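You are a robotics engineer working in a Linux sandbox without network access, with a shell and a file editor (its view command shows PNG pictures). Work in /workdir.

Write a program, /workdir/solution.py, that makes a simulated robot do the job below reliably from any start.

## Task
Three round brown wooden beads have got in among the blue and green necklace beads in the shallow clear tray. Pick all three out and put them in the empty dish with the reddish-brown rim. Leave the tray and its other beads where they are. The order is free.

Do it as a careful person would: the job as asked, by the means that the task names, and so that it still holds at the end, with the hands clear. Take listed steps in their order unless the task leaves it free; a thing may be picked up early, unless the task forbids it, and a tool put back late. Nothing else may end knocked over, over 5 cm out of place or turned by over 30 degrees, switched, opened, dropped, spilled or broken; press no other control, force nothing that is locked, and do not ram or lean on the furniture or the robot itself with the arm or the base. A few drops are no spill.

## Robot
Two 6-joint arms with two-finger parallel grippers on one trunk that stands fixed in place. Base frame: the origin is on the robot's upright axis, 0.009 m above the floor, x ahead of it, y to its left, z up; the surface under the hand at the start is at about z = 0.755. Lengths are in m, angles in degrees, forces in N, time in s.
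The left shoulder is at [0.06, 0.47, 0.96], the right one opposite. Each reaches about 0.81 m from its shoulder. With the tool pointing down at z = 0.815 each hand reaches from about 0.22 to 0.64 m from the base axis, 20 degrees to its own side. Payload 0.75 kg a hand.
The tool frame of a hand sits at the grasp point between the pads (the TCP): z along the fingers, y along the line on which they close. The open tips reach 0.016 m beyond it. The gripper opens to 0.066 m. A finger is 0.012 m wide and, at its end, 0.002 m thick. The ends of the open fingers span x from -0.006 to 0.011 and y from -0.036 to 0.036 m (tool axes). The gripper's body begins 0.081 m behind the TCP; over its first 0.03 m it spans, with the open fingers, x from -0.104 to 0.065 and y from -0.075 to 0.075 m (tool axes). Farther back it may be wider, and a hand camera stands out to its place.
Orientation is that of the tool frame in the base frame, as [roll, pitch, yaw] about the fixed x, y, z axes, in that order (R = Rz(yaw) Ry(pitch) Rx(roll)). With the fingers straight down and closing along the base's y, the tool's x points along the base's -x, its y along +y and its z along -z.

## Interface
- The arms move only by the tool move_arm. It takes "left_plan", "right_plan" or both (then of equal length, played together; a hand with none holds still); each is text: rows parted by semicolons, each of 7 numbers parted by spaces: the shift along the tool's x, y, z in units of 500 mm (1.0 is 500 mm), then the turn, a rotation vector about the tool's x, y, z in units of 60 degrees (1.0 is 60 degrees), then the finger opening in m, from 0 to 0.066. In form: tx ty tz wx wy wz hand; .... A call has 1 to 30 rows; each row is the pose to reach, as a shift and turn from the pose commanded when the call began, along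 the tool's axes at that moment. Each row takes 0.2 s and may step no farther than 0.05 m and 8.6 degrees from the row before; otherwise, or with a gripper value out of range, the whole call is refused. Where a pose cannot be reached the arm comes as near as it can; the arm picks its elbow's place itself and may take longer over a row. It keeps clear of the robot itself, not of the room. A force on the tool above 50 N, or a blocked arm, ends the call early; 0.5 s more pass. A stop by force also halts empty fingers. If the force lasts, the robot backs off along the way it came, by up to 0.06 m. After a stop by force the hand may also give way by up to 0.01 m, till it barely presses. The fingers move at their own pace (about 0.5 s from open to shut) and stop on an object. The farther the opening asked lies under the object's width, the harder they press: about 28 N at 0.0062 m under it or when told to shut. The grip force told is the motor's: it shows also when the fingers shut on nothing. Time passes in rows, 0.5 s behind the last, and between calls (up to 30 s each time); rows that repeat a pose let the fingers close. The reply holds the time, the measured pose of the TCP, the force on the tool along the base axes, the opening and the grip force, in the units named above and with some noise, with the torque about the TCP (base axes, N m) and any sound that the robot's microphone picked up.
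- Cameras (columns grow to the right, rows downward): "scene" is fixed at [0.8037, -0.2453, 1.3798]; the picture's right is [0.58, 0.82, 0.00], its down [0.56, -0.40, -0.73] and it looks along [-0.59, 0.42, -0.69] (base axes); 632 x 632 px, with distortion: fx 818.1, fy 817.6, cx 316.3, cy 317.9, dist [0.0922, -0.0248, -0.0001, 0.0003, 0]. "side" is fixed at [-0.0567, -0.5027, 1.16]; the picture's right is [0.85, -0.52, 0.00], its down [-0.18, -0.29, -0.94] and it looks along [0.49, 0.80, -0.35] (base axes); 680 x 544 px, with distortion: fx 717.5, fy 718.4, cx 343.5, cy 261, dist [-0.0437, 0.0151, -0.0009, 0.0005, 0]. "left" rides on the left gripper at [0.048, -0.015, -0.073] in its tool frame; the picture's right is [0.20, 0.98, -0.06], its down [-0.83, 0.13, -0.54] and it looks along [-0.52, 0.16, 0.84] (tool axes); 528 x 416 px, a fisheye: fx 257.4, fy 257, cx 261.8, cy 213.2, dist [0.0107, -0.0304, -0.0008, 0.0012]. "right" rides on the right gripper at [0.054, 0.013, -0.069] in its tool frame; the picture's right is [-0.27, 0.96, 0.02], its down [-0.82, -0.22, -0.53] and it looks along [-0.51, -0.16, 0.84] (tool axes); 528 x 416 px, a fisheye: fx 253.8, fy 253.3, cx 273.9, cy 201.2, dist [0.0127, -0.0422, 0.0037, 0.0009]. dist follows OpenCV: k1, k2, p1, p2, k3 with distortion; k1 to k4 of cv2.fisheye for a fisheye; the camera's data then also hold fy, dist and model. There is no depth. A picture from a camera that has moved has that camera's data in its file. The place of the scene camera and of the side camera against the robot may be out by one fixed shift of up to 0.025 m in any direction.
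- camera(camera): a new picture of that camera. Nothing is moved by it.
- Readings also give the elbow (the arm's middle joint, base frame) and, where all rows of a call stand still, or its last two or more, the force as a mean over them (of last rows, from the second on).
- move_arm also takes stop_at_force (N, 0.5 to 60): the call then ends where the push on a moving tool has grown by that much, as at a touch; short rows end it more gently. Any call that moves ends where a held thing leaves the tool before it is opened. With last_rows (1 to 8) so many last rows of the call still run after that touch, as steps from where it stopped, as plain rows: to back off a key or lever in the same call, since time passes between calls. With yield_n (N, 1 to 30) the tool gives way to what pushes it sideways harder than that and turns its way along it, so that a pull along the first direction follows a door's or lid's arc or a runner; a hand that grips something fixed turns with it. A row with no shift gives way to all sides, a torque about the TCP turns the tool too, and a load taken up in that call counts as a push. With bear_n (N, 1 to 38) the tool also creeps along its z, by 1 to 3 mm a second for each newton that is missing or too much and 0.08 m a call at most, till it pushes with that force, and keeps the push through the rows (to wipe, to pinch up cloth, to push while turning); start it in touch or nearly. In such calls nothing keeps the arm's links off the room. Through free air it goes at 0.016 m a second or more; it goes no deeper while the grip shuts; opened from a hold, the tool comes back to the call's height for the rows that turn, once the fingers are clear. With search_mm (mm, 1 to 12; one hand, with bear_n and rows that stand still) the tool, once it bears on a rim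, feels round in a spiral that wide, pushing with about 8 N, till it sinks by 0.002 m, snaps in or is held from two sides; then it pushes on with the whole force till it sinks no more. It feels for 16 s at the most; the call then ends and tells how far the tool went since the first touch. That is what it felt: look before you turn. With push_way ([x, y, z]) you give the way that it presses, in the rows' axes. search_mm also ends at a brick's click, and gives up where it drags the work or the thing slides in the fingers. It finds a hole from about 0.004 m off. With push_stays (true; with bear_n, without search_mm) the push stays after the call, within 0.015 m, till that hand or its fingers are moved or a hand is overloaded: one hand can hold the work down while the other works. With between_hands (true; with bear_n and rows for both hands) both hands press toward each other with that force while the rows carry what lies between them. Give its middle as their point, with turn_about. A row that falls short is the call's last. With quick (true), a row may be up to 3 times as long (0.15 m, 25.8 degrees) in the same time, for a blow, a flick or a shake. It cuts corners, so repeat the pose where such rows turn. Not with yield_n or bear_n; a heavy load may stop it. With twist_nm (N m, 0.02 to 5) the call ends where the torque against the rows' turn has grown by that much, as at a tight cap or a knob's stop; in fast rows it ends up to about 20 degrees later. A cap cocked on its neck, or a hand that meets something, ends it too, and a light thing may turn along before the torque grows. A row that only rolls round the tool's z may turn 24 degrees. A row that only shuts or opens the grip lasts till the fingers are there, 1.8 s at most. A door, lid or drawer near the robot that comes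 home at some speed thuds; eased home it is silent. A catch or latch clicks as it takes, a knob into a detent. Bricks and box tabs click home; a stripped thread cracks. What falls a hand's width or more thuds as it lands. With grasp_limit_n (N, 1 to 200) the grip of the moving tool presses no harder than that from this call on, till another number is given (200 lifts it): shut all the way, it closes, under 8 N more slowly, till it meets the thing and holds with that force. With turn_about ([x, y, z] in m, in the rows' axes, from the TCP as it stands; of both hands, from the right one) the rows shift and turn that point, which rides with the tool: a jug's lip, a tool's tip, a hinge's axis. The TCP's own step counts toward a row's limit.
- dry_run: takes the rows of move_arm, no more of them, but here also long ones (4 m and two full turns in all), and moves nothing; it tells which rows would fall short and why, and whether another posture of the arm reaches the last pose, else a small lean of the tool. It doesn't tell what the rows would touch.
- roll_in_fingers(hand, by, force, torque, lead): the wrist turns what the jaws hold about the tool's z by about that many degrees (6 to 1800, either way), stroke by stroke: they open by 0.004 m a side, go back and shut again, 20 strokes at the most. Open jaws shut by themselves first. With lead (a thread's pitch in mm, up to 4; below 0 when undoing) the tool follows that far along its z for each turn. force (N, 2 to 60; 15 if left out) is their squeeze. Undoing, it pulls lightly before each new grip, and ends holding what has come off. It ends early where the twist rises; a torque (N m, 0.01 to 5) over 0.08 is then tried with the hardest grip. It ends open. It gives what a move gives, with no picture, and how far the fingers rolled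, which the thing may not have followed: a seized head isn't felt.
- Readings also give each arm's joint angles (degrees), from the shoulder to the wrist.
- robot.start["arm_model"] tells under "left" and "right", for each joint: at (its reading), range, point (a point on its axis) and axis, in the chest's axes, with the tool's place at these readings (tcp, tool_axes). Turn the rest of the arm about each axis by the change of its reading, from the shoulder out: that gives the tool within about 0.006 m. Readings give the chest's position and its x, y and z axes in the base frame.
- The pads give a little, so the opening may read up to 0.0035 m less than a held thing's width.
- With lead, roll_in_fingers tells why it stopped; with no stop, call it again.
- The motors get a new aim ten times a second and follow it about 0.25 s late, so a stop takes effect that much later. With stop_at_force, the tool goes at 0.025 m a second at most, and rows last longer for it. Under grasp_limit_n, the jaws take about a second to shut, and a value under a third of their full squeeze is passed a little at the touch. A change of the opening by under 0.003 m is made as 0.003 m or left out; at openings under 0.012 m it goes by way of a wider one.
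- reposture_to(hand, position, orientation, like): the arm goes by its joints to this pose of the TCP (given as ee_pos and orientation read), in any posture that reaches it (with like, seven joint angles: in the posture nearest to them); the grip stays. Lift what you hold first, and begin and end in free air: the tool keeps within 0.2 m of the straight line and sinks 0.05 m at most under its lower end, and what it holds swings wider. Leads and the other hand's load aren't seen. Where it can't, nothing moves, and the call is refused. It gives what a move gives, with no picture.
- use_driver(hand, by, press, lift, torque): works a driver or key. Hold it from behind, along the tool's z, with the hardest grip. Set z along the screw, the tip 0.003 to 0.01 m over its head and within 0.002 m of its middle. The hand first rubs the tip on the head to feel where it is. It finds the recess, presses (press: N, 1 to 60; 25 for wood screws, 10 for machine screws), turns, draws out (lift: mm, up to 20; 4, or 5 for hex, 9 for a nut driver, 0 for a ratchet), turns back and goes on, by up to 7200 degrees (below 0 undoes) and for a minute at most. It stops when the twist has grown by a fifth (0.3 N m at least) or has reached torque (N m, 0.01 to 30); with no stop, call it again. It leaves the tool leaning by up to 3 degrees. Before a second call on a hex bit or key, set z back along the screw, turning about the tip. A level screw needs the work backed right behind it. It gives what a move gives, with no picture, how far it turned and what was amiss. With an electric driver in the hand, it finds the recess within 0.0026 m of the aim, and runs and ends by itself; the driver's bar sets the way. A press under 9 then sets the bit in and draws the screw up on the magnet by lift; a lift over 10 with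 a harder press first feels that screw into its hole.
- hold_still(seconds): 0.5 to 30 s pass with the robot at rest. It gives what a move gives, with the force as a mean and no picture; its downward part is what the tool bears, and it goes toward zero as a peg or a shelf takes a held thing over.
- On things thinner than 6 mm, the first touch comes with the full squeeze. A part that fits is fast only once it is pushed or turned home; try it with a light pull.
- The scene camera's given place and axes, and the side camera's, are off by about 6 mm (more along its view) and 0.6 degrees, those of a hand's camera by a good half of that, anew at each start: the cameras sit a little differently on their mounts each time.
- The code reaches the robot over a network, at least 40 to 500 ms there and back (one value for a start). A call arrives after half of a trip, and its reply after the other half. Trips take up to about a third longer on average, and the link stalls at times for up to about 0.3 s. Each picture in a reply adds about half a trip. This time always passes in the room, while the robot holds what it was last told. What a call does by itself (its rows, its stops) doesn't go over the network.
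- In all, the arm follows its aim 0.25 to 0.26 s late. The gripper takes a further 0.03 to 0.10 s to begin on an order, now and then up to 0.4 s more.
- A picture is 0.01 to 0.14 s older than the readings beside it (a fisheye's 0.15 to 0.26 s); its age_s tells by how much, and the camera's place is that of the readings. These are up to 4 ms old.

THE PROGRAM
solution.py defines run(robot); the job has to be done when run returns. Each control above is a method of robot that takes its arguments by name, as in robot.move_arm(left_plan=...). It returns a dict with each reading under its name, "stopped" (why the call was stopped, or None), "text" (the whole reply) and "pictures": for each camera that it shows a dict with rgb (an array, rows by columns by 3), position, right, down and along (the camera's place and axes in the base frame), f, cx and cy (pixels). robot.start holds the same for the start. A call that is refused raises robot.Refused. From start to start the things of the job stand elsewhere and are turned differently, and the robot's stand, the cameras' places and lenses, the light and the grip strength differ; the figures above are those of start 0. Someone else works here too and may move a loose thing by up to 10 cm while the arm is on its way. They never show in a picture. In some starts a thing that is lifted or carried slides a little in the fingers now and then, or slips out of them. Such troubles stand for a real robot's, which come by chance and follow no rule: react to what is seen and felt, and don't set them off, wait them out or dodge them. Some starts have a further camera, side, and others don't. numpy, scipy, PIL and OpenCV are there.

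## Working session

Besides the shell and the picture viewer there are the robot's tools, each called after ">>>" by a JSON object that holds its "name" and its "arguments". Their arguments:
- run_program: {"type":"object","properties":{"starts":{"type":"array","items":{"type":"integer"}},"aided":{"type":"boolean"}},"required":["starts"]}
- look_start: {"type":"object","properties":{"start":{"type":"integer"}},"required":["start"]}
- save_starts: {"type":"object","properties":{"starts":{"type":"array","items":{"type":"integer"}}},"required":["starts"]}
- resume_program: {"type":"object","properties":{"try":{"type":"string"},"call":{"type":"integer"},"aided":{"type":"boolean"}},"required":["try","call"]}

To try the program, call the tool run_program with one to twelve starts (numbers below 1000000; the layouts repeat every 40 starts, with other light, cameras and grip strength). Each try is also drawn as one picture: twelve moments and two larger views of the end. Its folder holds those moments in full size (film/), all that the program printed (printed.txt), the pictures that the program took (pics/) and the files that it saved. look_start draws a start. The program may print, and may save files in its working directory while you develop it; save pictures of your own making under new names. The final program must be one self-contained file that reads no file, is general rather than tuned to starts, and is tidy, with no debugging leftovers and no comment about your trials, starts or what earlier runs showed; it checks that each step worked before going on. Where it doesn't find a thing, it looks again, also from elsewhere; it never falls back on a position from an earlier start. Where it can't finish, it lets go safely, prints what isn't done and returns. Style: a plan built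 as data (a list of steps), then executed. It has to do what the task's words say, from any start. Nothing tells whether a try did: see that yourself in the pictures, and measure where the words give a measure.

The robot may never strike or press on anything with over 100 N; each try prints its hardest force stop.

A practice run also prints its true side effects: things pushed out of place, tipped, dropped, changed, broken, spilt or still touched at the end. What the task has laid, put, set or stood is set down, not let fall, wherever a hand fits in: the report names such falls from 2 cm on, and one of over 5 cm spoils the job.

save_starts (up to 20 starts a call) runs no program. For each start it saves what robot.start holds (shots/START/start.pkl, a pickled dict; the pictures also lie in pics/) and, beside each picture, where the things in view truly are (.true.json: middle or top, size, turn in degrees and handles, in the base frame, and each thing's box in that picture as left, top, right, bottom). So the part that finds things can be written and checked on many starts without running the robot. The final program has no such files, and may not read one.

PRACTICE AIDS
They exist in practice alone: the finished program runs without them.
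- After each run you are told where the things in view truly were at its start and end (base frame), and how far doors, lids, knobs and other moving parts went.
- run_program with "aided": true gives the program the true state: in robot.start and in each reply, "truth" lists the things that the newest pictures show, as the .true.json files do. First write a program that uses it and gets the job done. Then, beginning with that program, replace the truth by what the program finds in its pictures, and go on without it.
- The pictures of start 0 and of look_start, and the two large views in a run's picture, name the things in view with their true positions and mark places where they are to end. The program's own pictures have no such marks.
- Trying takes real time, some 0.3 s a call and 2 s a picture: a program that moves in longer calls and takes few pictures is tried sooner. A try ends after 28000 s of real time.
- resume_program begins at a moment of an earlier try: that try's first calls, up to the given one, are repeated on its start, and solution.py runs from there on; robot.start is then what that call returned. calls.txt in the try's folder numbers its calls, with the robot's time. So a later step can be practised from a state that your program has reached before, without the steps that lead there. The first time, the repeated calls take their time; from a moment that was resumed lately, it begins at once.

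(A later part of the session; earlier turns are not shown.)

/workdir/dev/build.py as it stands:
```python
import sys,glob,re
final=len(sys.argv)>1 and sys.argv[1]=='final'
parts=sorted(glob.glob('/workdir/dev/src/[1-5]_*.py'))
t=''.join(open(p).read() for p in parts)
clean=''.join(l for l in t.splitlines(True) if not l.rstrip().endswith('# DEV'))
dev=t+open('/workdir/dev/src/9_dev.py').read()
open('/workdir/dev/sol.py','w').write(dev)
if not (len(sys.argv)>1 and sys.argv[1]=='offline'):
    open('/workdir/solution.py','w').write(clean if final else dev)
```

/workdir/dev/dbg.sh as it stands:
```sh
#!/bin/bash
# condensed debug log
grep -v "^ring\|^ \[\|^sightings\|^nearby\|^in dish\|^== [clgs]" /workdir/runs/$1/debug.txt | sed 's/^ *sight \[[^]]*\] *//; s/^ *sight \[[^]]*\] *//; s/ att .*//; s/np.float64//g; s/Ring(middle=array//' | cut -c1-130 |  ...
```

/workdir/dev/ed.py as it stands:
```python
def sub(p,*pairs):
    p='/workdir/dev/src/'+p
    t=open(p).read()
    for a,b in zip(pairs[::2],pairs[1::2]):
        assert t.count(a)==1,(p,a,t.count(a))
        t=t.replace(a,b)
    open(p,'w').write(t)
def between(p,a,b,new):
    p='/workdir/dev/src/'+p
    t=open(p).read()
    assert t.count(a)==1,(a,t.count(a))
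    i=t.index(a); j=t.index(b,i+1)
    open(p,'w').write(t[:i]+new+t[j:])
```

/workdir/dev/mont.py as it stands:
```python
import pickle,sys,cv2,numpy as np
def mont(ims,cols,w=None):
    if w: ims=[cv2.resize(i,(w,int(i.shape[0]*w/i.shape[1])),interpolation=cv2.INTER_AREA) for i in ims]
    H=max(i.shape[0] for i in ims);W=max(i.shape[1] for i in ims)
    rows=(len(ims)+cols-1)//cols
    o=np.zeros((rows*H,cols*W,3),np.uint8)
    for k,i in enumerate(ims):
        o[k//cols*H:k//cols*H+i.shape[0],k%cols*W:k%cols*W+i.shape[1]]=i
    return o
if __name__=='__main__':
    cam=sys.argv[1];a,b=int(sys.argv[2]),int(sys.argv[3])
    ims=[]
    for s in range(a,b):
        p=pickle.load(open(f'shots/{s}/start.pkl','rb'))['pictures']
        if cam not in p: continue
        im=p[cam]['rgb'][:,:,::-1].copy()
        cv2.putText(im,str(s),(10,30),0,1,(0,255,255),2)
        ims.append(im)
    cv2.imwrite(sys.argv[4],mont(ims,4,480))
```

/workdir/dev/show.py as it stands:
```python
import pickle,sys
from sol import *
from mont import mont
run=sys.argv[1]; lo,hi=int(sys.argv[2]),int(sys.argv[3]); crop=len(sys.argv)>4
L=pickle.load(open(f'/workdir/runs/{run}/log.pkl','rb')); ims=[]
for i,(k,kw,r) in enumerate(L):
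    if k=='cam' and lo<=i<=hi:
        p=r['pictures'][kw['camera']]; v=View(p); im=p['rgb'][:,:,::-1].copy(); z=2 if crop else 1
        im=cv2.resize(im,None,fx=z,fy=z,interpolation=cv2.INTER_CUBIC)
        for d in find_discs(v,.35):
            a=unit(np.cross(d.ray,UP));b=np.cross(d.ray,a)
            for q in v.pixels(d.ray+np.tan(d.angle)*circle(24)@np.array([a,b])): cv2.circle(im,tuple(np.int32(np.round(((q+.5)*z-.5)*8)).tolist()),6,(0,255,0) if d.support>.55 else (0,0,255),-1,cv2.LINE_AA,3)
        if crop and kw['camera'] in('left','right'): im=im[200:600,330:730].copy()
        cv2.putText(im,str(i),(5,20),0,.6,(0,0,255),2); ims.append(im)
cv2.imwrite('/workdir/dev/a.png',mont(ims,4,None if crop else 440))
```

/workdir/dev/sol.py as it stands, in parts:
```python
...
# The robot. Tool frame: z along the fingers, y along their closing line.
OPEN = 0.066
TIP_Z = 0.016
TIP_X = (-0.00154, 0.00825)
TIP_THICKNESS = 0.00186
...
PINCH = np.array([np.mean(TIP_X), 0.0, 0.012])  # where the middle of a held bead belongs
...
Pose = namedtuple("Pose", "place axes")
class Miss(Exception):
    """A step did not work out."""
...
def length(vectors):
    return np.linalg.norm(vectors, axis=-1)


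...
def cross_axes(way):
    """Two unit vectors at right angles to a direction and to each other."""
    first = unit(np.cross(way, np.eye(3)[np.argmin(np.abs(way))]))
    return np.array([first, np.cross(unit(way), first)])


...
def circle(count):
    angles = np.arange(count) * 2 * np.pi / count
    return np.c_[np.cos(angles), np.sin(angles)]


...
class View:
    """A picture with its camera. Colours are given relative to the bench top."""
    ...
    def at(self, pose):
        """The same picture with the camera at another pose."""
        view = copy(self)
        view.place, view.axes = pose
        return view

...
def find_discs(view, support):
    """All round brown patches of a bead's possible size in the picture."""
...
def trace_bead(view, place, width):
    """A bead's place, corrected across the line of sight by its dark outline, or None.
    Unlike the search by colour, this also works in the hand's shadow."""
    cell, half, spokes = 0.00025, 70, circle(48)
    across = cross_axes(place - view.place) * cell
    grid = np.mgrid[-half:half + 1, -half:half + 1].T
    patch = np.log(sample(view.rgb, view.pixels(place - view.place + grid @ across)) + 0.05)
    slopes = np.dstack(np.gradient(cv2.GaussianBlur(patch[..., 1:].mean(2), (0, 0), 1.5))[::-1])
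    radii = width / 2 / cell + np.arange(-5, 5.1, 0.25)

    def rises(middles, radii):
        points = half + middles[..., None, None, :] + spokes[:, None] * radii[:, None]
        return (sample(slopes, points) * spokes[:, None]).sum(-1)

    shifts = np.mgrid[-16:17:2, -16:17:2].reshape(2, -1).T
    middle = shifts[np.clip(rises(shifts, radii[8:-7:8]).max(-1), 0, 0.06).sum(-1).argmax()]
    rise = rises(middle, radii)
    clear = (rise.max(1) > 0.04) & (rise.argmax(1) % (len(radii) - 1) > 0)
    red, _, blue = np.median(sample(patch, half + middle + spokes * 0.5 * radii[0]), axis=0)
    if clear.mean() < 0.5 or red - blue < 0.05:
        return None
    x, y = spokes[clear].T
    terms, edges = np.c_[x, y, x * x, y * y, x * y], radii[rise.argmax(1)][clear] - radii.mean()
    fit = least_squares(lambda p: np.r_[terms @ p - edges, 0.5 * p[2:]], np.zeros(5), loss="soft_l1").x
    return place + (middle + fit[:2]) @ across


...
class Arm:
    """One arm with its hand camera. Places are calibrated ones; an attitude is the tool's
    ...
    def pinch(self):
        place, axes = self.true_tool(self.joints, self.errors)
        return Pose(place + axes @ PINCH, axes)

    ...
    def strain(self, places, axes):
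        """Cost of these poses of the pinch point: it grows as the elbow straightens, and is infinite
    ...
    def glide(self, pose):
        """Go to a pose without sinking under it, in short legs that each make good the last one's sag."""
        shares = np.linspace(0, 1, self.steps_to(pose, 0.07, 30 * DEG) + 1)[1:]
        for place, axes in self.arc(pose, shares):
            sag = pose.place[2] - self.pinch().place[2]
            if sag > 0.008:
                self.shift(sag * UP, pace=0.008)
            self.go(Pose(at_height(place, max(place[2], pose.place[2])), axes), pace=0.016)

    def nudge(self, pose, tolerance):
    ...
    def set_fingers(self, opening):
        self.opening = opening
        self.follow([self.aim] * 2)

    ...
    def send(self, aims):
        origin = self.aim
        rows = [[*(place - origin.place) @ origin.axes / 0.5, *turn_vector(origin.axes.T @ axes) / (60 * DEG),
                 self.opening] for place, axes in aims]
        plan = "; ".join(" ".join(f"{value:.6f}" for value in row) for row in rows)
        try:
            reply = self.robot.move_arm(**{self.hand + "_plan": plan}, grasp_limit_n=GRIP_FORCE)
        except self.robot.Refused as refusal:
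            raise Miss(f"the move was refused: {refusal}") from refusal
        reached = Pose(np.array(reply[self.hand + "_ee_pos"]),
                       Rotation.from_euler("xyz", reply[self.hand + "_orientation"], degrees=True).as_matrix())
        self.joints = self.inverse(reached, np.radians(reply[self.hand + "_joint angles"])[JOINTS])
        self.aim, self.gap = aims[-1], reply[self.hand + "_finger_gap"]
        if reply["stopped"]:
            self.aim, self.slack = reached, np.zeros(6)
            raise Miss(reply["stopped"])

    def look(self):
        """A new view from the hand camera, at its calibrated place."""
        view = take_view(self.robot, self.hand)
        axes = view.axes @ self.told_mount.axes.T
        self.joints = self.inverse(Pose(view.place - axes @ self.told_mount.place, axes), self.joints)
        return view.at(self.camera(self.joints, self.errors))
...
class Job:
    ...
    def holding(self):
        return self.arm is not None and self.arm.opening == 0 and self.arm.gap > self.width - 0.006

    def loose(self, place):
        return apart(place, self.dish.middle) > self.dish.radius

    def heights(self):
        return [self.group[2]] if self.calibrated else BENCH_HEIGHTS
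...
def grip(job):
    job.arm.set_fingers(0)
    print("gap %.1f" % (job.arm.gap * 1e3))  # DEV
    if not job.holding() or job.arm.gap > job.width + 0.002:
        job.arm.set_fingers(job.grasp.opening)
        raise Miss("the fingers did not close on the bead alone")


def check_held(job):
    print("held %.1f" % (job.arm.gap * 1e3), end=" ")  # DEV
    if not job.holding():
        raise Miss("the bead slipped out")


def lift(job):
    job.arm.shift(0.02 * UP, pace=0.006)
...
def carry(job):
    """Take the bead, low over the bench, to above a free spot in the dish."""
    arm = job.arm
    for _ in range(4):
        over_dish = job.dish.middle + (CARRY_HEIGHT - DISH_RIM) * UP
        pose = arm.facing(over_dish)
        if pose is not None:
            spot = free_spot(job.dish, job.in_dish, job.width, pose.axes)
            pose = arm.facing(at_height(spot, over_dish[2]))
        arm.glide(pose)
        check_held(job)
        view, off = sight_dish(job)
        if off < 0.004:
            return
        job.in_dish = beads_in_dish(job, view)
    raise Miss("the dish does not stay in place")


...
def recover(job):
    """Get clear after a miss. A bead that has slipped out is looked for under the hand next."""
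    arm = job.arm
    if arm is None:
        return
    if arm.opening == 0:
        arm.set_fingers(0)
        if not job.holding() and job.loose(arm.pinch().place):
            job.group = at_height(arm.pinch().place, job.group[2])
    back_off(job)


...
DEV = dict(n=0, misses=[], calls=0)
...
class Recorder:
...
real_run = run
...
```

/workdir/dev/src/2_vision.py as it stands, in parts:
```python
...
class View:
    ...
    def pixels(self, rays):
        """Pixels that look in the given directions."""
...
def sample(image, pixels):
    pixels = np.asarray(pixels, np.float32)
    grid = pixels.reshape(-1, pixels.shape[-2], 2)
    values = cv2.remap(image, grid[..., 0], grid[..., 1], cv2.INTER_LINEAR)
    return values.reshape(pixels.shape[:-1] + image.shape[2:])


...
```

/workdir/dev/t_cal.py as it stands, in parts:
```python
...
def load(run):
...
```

```bash
cd /workdir/dev; ./dbg.sh 009_start35; grep -n -A8 "== close in 8" /workdir/runs/009_start35/debug.txt | cut -c1-160; python show.py 009_start35 78 90 crop
```

```text
group [0.5652 0.0417 0.768 ] dish ([ 0.332, -0.192,  0.783]), radius=(0.055999999999999994), score=0.46100419759750366)
arm left [(0.41), (0.51)]
finger fits [[ 0.7024  4.2461 -1.3637  0.0176 -1.553  -6.1995]
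fit [[0.5702 0.0816 0.7523]
== inspect the dish 16
dish [ 0.3398 -0.1793  0.7679] scatter 0.15
fit [[0.5701 0.0817 0.7525]
tray score 0.56 small 12
grasp cost 0.75 [ 16. -12.  40.] [2. 0. 0.] open 26.5
grasp cost 0.94 [ 24. -24.  50.] [0. 0. 0.] open 21.9
grasp cost 0.29 [28. -0. -0.] [0. 0. 0.] open 26.5
room [4.7, 2.9, 1000.0]
0.03 [ 2.6 -1. 2.7] 0.015 [-1.8 -0.5 -0.4] 0.015 [1.7 0.7 0.3] 0.015 [-1.2 1.4 -0.1] 0.015 [-0.6 1.1 0.1] 0.015 [ 0.8 -0.6 0.3] 0.007 [-0. -0. 0.4] 0.0 [-0.1 0. -0.7] gap 17.8
held 17.8 == carry 50
held 17.8 ring ([ 0.3413, -0.1793,  0.7679]), radius=(0.05569999999999997), score=0.47380393743515015)
1.7 1.7 1.4 dish [ 0.3425 -0.177   0.7673] scatter 0.15
fit [[0.57   0.0816 0.7527]
tray score 0.57 small 12
grasp cost 0.78 [ 16. -12.  40.] [2. 0. 0.] open 26.4
grasp cost 0.91 [ 24. -24.  50.] [0. 0. 0.] open 21.8
room [1.3, 1.9, 1000.0]
0.03 [-1.7 1.1 0.5] 0.015 [ 0.5 -1.1 0.5] 0.015 [ 1. -0.4 0.3] 0.007 [-2.2 0.1 -0.7] 0.007 [-0.6 0.2 -0.4] close in: the bead is no longer where it was
== recover 89
fit [[0.5703 0.0814 0.7523]
tray score 0.56 small 12
grasp cost 1.51 [ 16. -12.  40.] [2. 0. 0.] open 26.5
grasp cost 0.69 [ 24. -24.  50.] [0. 0. 0.] open 24.1
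room [1.7, 9.0, 1000.0]
0.03 [-2.4 -0.1 0.2] 0.015 [-1.6 -0.1 -0.3] 0.015 [ 0.2 -0.1 -0. ] 0.007 [ 0.1 1. -0.3] 0.0 [ 0. -0.3 -0.1] gap 17.5
held 17.5 == carry 114
held 17.5 ring ([ 0.3425, -0.177 ,  0.7673]), radius=(0.05659999999999997), score=0.5623355507850647)
8.7 3.4 2.2 1.1 1.1 dish [ 0.3424 -0.1764  0.7682] scatter 0.13
fit [[0.5694 0.0818 0.7532]] w 18.14 [-0.      0.4214 -0.078  -2.3234  0.3129  0.2988] [-0.2849  0.0367  0.1822] scatter 0.29
tray score 0.56 small 20
grasp cost 1.48 [ 16. -12.  40.] [2. 0. 0.] open 26.1
room [1.4, 1.7, 1000.0]
0.03 [-3.7 0.2 -0.3] 0.03 [ 0.1 -0.2 -0.2] 0.015 [-0.8 0.1 -0. ] 0.007 [-0.9 0.5 0.5] 0.0 [ 1. 1.2 -0.7] gap 17.8
held 17.8 == carry 156
held 17.8 ring ([ 0.3424, -0.1779,  0.7682]), radius=(0.05659999999999997), score=0.5031617283821106)
1.9 1.8 dish [ 0.3372 -0.1776  0.7671] scatter 0.33
== withdraw 172
Done: all three wooden beads lie in the dish.
```

View /workdir/dev/a.png

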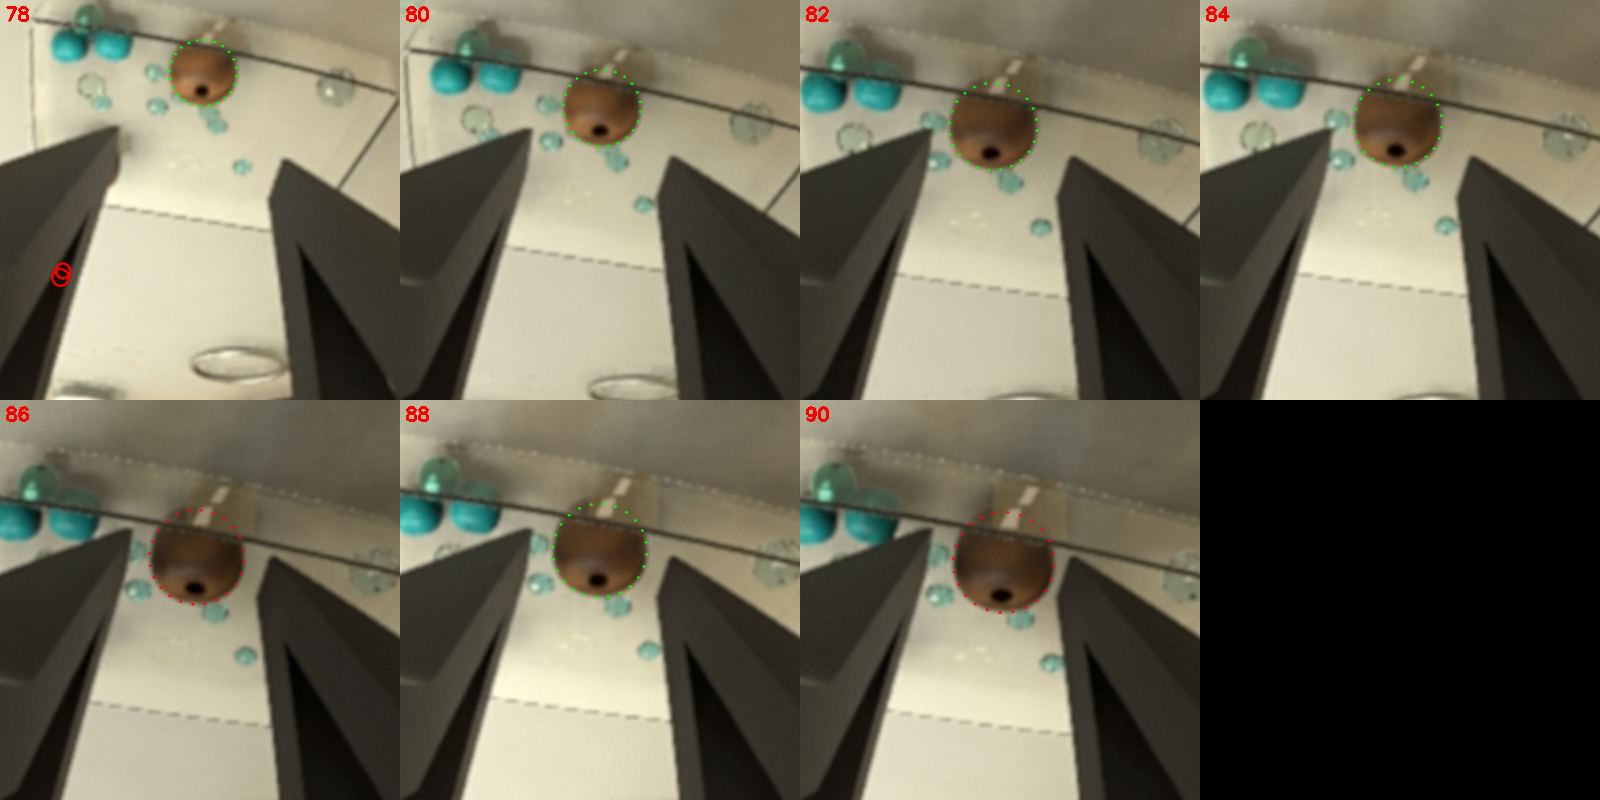

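```bash
cd /workdir/dev; grep -n "sight \|== close" /workdir/runs/009_start35/debug.txt | sed -n 10,18p | cut -c1-150; cat > t_trace2.py <<'E'
import pickle,sys,inspect
import sol
from sol import *
src=inspect.getsource(trace_bead).replace("    if clear.mean() <","    print('clear %.2f'%clear.mean(),'rb %.2f'%(red-blue),middle,''.join('%x'%min(15,int(v*100)) if v>0 else '0' for v in rise.max(1)),np.round(np.median(radii[rise.argmax(1)][rise.max(1)>.04])-radii.mean(),1))\n    if clear.mean() <")
exec(src,sol.__dict__)
L=pickle.load(open('/workdir/runs/009_start35/log.pkl','rb'))
for i in (84,86,88,90):
    v=View(L[i][2]['pictures']['left']); d=max(find_discs(v,.35),key=lambda d:d.angle)
    for k in (.93,1,1.07): sol.trace_bead(v,v.place+d.ray*.0092/np.sin(d.angle)*k,.0184)
    print(i,.0092/np.sin(d.angle))
E
python t_trace2.py; python - <<'E'
import pickle,types,sys
sys.path.insert(0,'/workdir/dev')
from sol import *
L=pickle.load(open('/workdir/runs/009_start35/log.pkl','rb'))
a=Arm(types.SimpleNamespace(start=L[0][2]),'left'); print(length(a.told_mount.place+[.0007,.0042,-.0014]-PINCH-[.002,0,0]))
E
```

```text
66:== close in 75
67:    sight [-0.5 -0.1 -0.1]     sight [ 0.3 -0.2  0.3] standoff 0.03 miss [-1.7  1.1  0.5] att [-0.6  0.2  0.2] [ 1  1 -1  1  1  1]
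68:    sight [-0.   0.5 -0.5] standoff 0.015 miss [ 0.5 -1.1  0.5] att [ 0.  -0.2  0.1] [ 1  1 -1 -1  1  1]
69:    sight [ 0.2 -0.5  0.5] standoff 0.015 miss [ 1.  -0.4  0.3] att [-0.1 -0.4 -0.5] [ 1  1 -1 -1  1 -1]
70:    sight [-0.1  0.1 -0.2] standoff 0.007 miss [-2.2  0.1 -0.7] att [-0.4 -0.7  0.2] [ 1  1 -1 -1  1  1]
71:    sight [-0.1 -0.1  0.1] standoff 0.007 miss [-0.6  0.2 -0.4] att [-0.3 -0.5 -0.1] [ 1  1 -1 -1  1 -1]
84:== close in 98
85:    sight [-0.  0. -0.]     sight [0.2 0.  0. ] standoff 0.03 miss [-2.4 -0.1  0.2] att [-0.2  0.3  0.1] [ 1  1 -1  1  1  1]
86:    sight [-0.2  0.  -0.1] standoff 0.015 miss [-1.6 -0.1 -0.3] att [ 0.1 -0.1  0.1] [ 1  1 -1 -1  1  1]
clear 0.71 rb 0.59 [2 0] ffecabcefffeedda8b6532132135679fffffffffffeedede -3.8
clear 0.62 rb 0.56 [6 2] cccbaabceffeddcc88a67affb68653befffffffffddddbcc -3.5
clear 0.79 rb 0.54 [4 4] edca9abdffeddcbb699679efe677526bcddceffffddcccde -1.2
84 0.10688689465727196
clear 0.69 rb 0.46 [-2  2] ffedefffffffffc78667420064111264ffffffffffffefff -2.0
clear 0.60 rb 0.64 [ 6 -2] ceedddeffffffffe59547ceb557657dfffffffffffdcaaaa -3.6
clear 0.65 rb 0.64 [8 2] edcccdeffffffffe987548ffd767658cfffffffffdecefee -2.8
86 0.0995403349173586
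clear 0.79 rb 0.45 [-4  2] ffeeffffffffff887777431065121265efffffffffffefff -1.8
clear 0.65 rb 0.61 [6 0] bccddefffffffffd59635affa77765bfffffffffffedcdcb -3.5
clear 0.90 rb 0.59 [6 2] fedddeffffffffed676447ffd776657dfffffffffeecefff -1.6
88 0.10037209337124647
clear 0.75 rb 0.48 [-2  2] ffffffffffffffa77555210065111265ffffffffffffffff -1.6
clear 0.60 rb 0.56 [6 0] ddeffffffffffffc484355ac967668afffffffffffffddcc -3.2
clear 0.73 rb 0.57 [8 0] efeefffffffffffd54436affc87765cffffffffffeeffedd -2.0
90 0.09345969133062661
0.093303735254401
```

```bash
cd /workdir/dev; cat > replay.py <<'E'
import pickle,importlib.util,io,contextlib,os
class Done(Exception): pass
class Fake:
    class Refused(Exception): pass
    def __init__(s,L): s.L,s.i,s.start=L,0,L[0][2]
    def nxt(s,k):
        s.i+=1
        if s.i>=len(s.L) or s.L[s.i][0]!=k: raise Done(s.i)
        return s.L[s.i][2]
    def move_arm(s,**kw): return s.nxt('move')
    def camera(s,**kw): return s.nxt('cam')
def load(run):
    sp=importlib.util.spec_from_file_location('m',f'/workdir/runs/{run}/solution.py'); m=importlib.util.module_from_spec(sp); sp.loader.exec_module(m)
    m.dev_grasp=lambda *a:None
    return m,Fake(pickle.load(open(f'/workdir/runs/{run}/log.pkl','rb')))
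def play(m,f):
    try:
        with contextlib.redirect_stdout(io.StringIO()): m.real_run(f)
    except Done as e: print('diverged',e,len(f.L))
E
cat > mk_trace.py <<'E'
from replay import *
import sys
for run in sys.argv[1:]:
    m,f=load(run); real=m.trace_bead; out=[]
    def hook(v,p,w):
        r=real(v,p,w); out.append((run,f.i,f.L[f.i][2]['pictures'][f.L[f.i][1]['camera']],v.place,v.axes,p,w)); return r
    m.trace_bead=hook; play(m,f); pickle.dump(out,open(f'/workdir/dev/tr/{run}.pkl','wb'))
E
mkdir -p tr; export OMP_NUM_THREADS=1 OPENBLAS_NUM_THREADS=1; (cd ../runs; ls -d 008* 009*) | xargs -n 6 -P 2 python mk_trace.py; ls tr
cat > t_trace3.py <<'E'
import pickle,glob,time
from sol import *
steps=[];fails=[];tot=[];false=0;n=0;spread=[];worst=[]
t=time.time()
for f in sorted(glob.glob('tr/*.pkl')):
    last=-9
    for run,i,pic,pl,ax,p,w in pickle.load(open(f,'rb')):
        v=View(pic).at(Pose(pl,ax))
        if i-last>2: bead=first=p
        last=i; b=trace_bead(v,bead,w); n+=1
        if b is None: fails.append((run,i)); continue
        ac=cross_axes(b-v.place)
        steps.append(length(b-bead)*1e3); tot.append(length(ac@(b-first))*1e3); bead=b; worst.append((round(steps[-1],1),run,i))
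        o=[trace_bead(v,b+np.array(s)@ac,w*k) for s,k in (((.002,.001),1.04),((-.0013,-.0022),.96))]
        spread.append(max(9 if x is None else length(x-b)*1e3 for x in o))
        false+=sum(trace_bead(v,b+np.array(s)@ac,w) is not None for s in ((.012,.001),(-.008,.008),(-.001,-.01)))
P=lambda a:np.round(np.percentile(a,[50,90,98,100]),2)
print(n,'fails',fails,'false',false,'step',P(steps),'total',P(tot),'spread',P(spread),'%.0fs'%(time.time()-t)); print([(float(a),b,c) for a,b,c in sorted(worst)[-6:]])
E
python t_trace3.py
```

```text
008_start13.pkl
008_start2.pkl
008_start23.pkl
008_start9.pkl
009_start1.pkl
009_start27.pkl
009_start28.pkl
009_start30.pkl
009_start35.pkl
009_start38.pkl
009_start4.pkl
009_start8.pkl
252 fails [('009_start35', 90)] false 7 step [0.29 1.   1.65 3.76] total [0.72 1.75 2.45 3.61] spread [0.12 0.42 1.59 9.  ] 7s
[(1.6, '009_start4', 44), (1.7, '008_start9', 74), (1.7, '009_start35', 31), (2.4, '008_start9', 72), (3.0, '009_start38', 130), (3.8, '009_start8', 128)]
```

```bash
cd /workdir/dev; python - <<'E'
from ed import *
between('2_vision.py','def trace_bead','def in_workspace','''def trace_bead(view, place, width):
    """A bead's place, corrected across the line of sight by its dark outline, or None.
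    Unlike the search by colour, this also works in the hand's shadow."""
    cell, half, spokes = 0.00025, 70, circle(48)
    across = cross_axes(place - view.place) * cell
    grid = np.mgrid[-half:half + 1, -half:half + 1].T
    patch = np.log(sample(view.rgb, view.pixels(place - view.place + grid @ across)) + 0.1)
    slopes = np.dstack(np.gradient(cv2.GaussianBlur(patch[..., 1:].mean(2), (0, 0), 1.5))[::-1])

    def rises(middles, radii):
        """How much lighter it gets straight outward, for each middle, radius and spoke."""
        slope = sample(slopes, half + middles[..., None, None, :] + radii[:, None, None] * spokes)
        return (slope * spokes).sum(-1) - np.abs((slope * spokes[:, ::-1] * [1, -1]).sum(-1))

    middles, radii = np.mgrid[-20:21, -20:21].reshape(2, -1).T, width / 2 / cell + np.arange(-3, 4)
    scores = np.sqrt(np.maximum(rises(middles, radii), 0.01)).sum(-1)
    i, j = np.unravel_index(scores.argmax(), scores.shape)
    bulges = np.arange(-4, 4.1, 0.25)
    rise = rises(middles[i], radii[j] + bulges)
    bulge = bulges[rise.argmax(0)]
    clear = (rise.max(0) > 0.03) & (np.abs(bulge) < bulges[-1])
    red, _, blue = np.median(sample(patch, half + middles[i] + 0.45 * radii[j] * spokes), axis=0)
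    if clear.mean() < 0.5 or red - blue < 0.04:
        return None
    x, y = spokes.T
    terms, weights = np.c_[x, y, x * x, y * y, x * y], clear * np.minimum(rise.max(0) / 0.08, 1)
    fit = least_squares(lambda p: np.r_[weights * (terms @ p - bulge), 0.5 * p[2:]], np.zeros(5), loss="soft_l1").x
    return place + (middles[i] + fit[:2]) @ across


''')
E
python build.py offline; python t_trace3.py
```

```text
252 fails [] false 4 step [0.27 0.84 1.64 3.75] total [0.65 1.68 2.53 3.62] spread [0.07 0.1  0.22 0.86] 43s
[(1.6, '009_start38', 72), (1.7, '009_start35', 31), (1.9, '009_start28', 31), (2.5, '008_start9', 72), (2.9, '009_start38', 130), (3.8, '009_start8', 128)]
```

```bash
cd /workdir/dev; cat > t_trace4.py <<'E'
import pickle,glob,time
from sol import *
from mont import mont
ims=[]
for r,c in (('009_start8',128),('009_start38',130),('008_start9',72),('009_start35',88)):
    last=-9; row=[]
    for run,i,pic,pl,ax,p,w in pickle.load(open(f'tr/{r}.pkl','rb')):
        v=View(pic).at(Pose(pl,ax))
        if i-last>2: bead=first=p
        last=i; b=trace_bead(v,bead,w)
        if abs(i-c)<=4:
            im=cv2.resize(pic['rgb'][:,:,::-1].copy(),None,fx=2,fy=2,interpolation=cv2.INTER_CUBIC); ac=cross_axes(b-v.place)
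            for pp,col in ((bead,(0,0,255)),(b,(0,255,0))):
                for q in v.pixels(pp-v.place+w/2*circle(24)@ac): cv2.circle(im,tuple(np.int32(np.round(((q+.5)*2-.5)*8)).tolist()),8,col,-1,cv2.LINE_AA,3)
            cc=(v.pixels(b-v.place)*2).astype(int); im=im[cc[1]-110:cc[1]+110,cc[0]-130:cc[0]+130].copy(); cv2.putText(im,str(i),(5,20),0,.6,(0,0,255),2); row.append(im)
        bead=b
    ims+=row+[row[0]*0]*(5-len(row))
cv2.imwrite('a.png',mont(ims,5))
E
python t_trace4.py; grep -A12 "== close in 1[01]" ../runs/009_start8/debug.txt | cut -c1-150;  grep -A12 "== close in 1[012]" ../runs/009_start38/debug.txt | cut -c1-150
```

```text
== close in 111
    sight [-0.5  0.4 -0.1]     sight [0.  0.1 0. ] standoff 0.03 miss [0.5 2.2 0.9] att [-0.1  0.5  0.1] [-1  1 -1 -1 -1  1]
    sight [-0.2  0.  -0.1] standoff 0.015 miss [-0.4 -1.5  0.2] att [-0.  -0.2 -0.1] [-1  1 -1 -1 -1  1]
    sight [0.2 0.2 0.2] standoff 0.015 miss [ 1.   0.2 -0.9] att [-0.  -0.2  0.1] [ 1  1 -1 -1 -1  1]
    sight [0.  0.2 0.1] standoff 0.007 miss [2.3 1.5 2. ] att [ 0.1  0.6 -0.1] [ 1  1 -1 -1 -1  1]
    sight [-0. -0. -0.] standoff 0.007 miss [ 0.1  0.6 -1. ] att [-0.2 -0.   0.1] [-1  1 -1  1 -1 -1]
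    sight [ 0.1 -0.3 -0. ] standoff 0.0 miss [-3.2 -0.9 -0.2] att [-0.3 -0.9 -0.1] [-1  1 -1  1 -1 -1]
    sight [ 3.  -1.9  1.3] standoff 0.0 miss [-2.4 -0.9 -1.7] att [-0.7 -0.5  0.4] [-1  1 -1  1 -1  1]
    sight [-0.   0.3  0.1] standoff 0.0 miss [-2.5 -0.9 -1.2] att [-0.1 -0.6 -0.2] [ 1  1 -1  1  1 -1]
    sight [-0.   0.1  0. ] standoff 0.0 miss [ 0.3  0.1 -0.2] att [ 0.2 -0.5 -0. ] [ 1  1 -1  1  1  1]
== grip 131
gap 16.5
== lift 133
== close in 115
    sight [ 0.3  0.5 -0.2]     sight [-0.1  0.3 -0.2] standoff 0.03 miss [-2.  -0.8  1.6] att [-0.1  0.6 -0.3] [-1  1  1  1 -1 -1]
    sight [0.3 0.  0.1] standoff 0.015 miss [ 3. -0.  0.] att [0.3 0.5 0.1] [ 1  1 -1  1 -1  1]
    sight [-0.1 -0.1  0. ] standoff 0.015 miss [0.7 0.5 0. ] att [-0.4 -0.1 -0.4] [-1  1 -1  1  1 -1]
    sight [-0.1 -0.2  0.1] standoff 0.007 miss [-2.9 -0.5  0.3] att [-0.7 -1.4  0.3] [-1  1 -1  1  1  1]
    sight [ 0.2  0.2 -0.1] standoff 0.007 miss [ 1.3 -0.8  1.1] att [-0.7 -1.  -0. ] [-1  1 -1  1  1 -1]
    sight [ 0.9 -2.3  1.6] standoff 0.0 miss [ 2.2  0.3 -0.3] att [-0.2 -0.1  0.1] [ 1  1 -1  1 -1  1]
    sight [-0.   0.3 -0.2] standoff 0.0 miss [-0.6 -0.5 -0.6] att [-0.4 -0.8 -0.3] [-1  1 -1  1  1 -1]
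== grip 131
gap 15.8
== lift 133
held 15.8 == carry 135
held 15.8 ring Ring(middle=array([0.389 , 0.4931, 0.7113]), radius=np.float64(0.05119999999999998), score=0.6233033537864685)
```

View /workdir/dev/a.png

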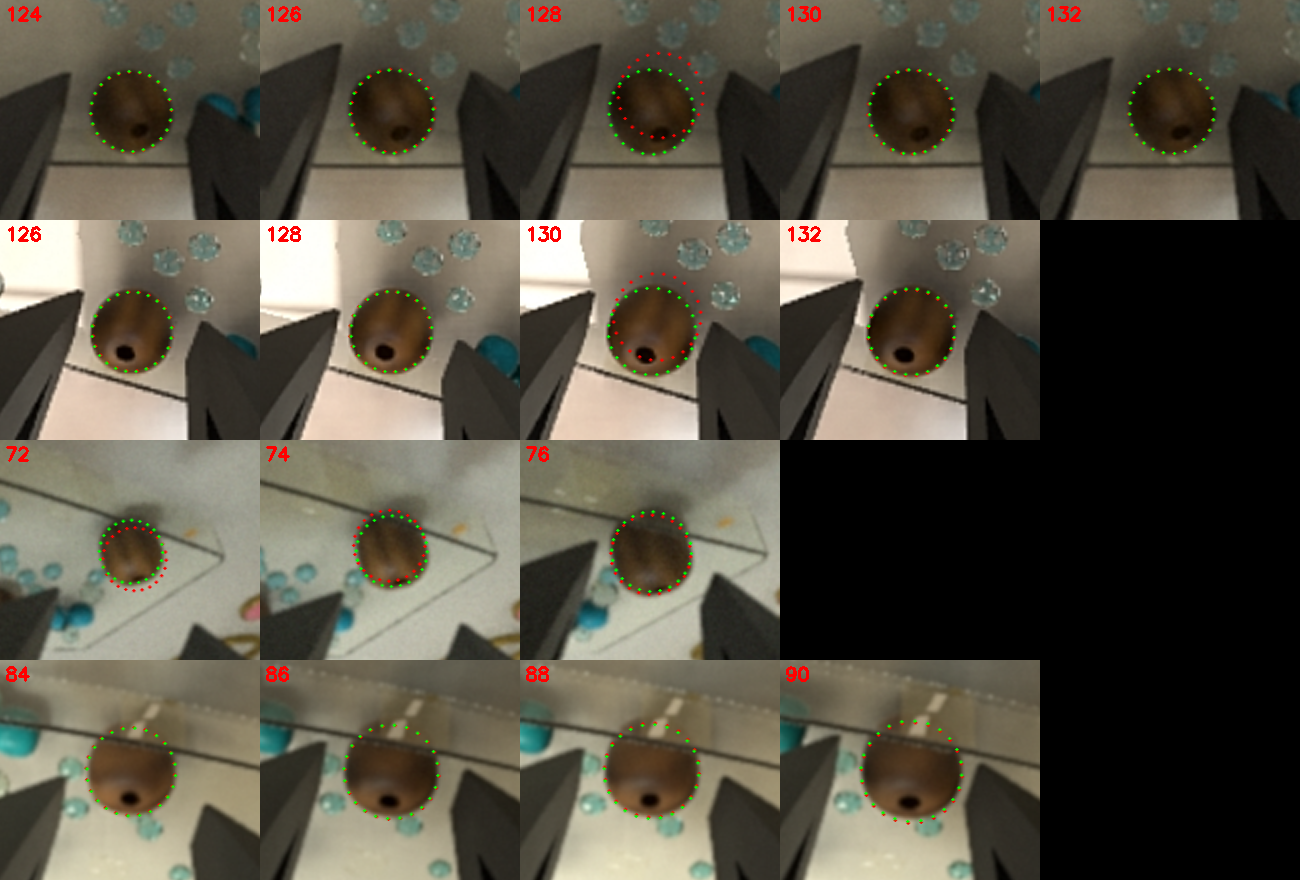

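```bash
cd /workdir/dev; python - <<'E'
import pickle
L=pickle.load(open('/workdir/runs/007_start9/log.pkl','rb'))
print(L[86][2]['left_finger_gap'],L[86][2]['text'][:400])
from ed import *
sub('1_head.py','''OPEN = 0.066
''','''OPEN = 0.066
EMPTY_GAP = 0.0125  # fingers that shut farther hold no wooden bead
''')
sub('3_arm.py','''            raise Miss(reply["stopped"])
''','''            raise Miss(reply["stopped"])
        if self.opening == 0 and not self.holding():
            raise Miss("there is no bead between the fingers")

    def holding(self):
        return self.opening == 0 and self.gap > EMPTY_GAP
''')
sub('5_job.py','''self.arm is not None and self.arm.opening == 0 and self.arm.gap > self.width - 0.006''','self.arm is not None and self.arm.holding()',
'''> self.dish.radius

''','''> self.dish.radius - self.width / 4

''','''    if not job.holding() or job.arm.gap > job.width + 0.002:''','''    if job.arm.gap > job.width + 0.0025:''',
'''def check_held(job):
    print("held %.1f" % (job.arm.gap * 1e3), end=" ")  # DEV
    if not job.holding():
        raise Miss("the bead slipped out")


''','',''', pace=0.008)
    check_held(job)
''',''', pace=0.008)
''','''        arm.glide(pose)
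        check_held(job)
''','''        arm.glide(pose)
''','''        check_held(job)
        before''','''        before''','''    if arm.opening == 0:
        arm.set_fingers(0)
        if not job.holding() and job.loose(arm.pinch().place):
''','''    if arm.opening == 0 and not arm.holding():
        arm.opening = job.width
        if job.loose(arm.pinch().place):
''')
open('src/8_inject.py','w').write('''

# ---------------------------------------------------------------- DEV fault injection
DROPS = {1: 4, 3: 1, 5: 4}   # grip number: carrying call in which the fingers let go
_move = Recorder.move_arm
INJ = dict(grips=0, k=0, shut=False, carry=0, close=0)


def move_arm(self, **kw):
    key = "left_plan" if "left_plan" in kw else "right_plan"
    shut = float(kw[key].split()[-1]) == 0
    if shut and not INJ["shut"]:
        INJ["grips"] += 1; INJ["k"] = 0
    elif shut:
        INJ["k"] += 1
    INJ["shut"] = shut
    if shut and DROPS.get(INJ["grips"]) == INJ["k"]:
        rows = [r.split() for r in kw[key].split(";")]
        for r in rows[1:]: r[-1] = "0.03"
        self.robot.move_arm(**{**kw, key: "; ".join(" ".join(r) for r in rows)})
        kw = {**kw, key: "0 0 0 0 0 0 0; 0 0 0 0 0 0 0"}
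    return _move(self, **kw)


Recorder.move_arm = move_arm
_carry, _close_in = carry, close_in
_rng = np.random.default_rng()


def offset():
    a = _rng.uniform(0, 6.28)
    return 0.09 * np.array([np.cos(a), np.sin(a), 0])


def carry(job):
    INJ["carry"] += 1
    if INJ["carry"] == 3:
        d = offset(); DEV["misses"].append(f"INJECT dish {d}")
        job.dish = job.dish._replace(middle=job.dish.middle + d); job.in_dish = [b + d for b in job.in_dish]
    _carry(job)


def close_in(job):
    INJ["close"] += 1
    if INJ["close"] == 1:
        d = offset(); DEV["misses"].append(f"INJECT tray {d}")
        job.group = job.group + d; job.grasp = job.grasp._replace(bead=job.grasp.bead + d)
        if not np.isfinite(job.arm.strain(job.grasp.bead, job.grasp.axes)): raise Miss("injected")
    _close_in(job)
''')
t=open('build.py').read()
t=t.replace("open('/workdir/dev/sol.py'","if 'inject' in sys.argv: dev+=open('/workdir/dev/src/8_inject.py').read()\nopen('/workdir/dev/sol.py'")
open('build.py','w').write(t)
E
python build.py inject; grep -ho "scatter [0-9.]*" ../runs/00[89]*/debug.txt | sort | tail -8
```

```text
0.0 time_s: 150.4
left_ee_pos: [0.479, 0.0004, 0.9492]
left_orientation: [178.6, 17.9, 123.7]
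left_contact_force: [-3.6, 4.9, 0.4]
left_ft_torque: [0.35, 0.2, 0.01]
left_finger_gap: 0.0
left_grasp_force: 1.7
left_joint angles: [47.9, 50.7, 0.0, 32.5, 1.2, 78.9, -8.3]
left_elbow: [0.2412, 0.2701, 1.1042]
right_ee_pos: [0.2964, -0.471, 1.179]
right_orientation: [179.1, 0.2, -179.9]
right_contact_force: 
scatter 0.55
scatter 0.58
scatter 0.68
scatter 0.68
scatter 0.69
scatter 0.77
scatter 0.78
scatter 0.81
```

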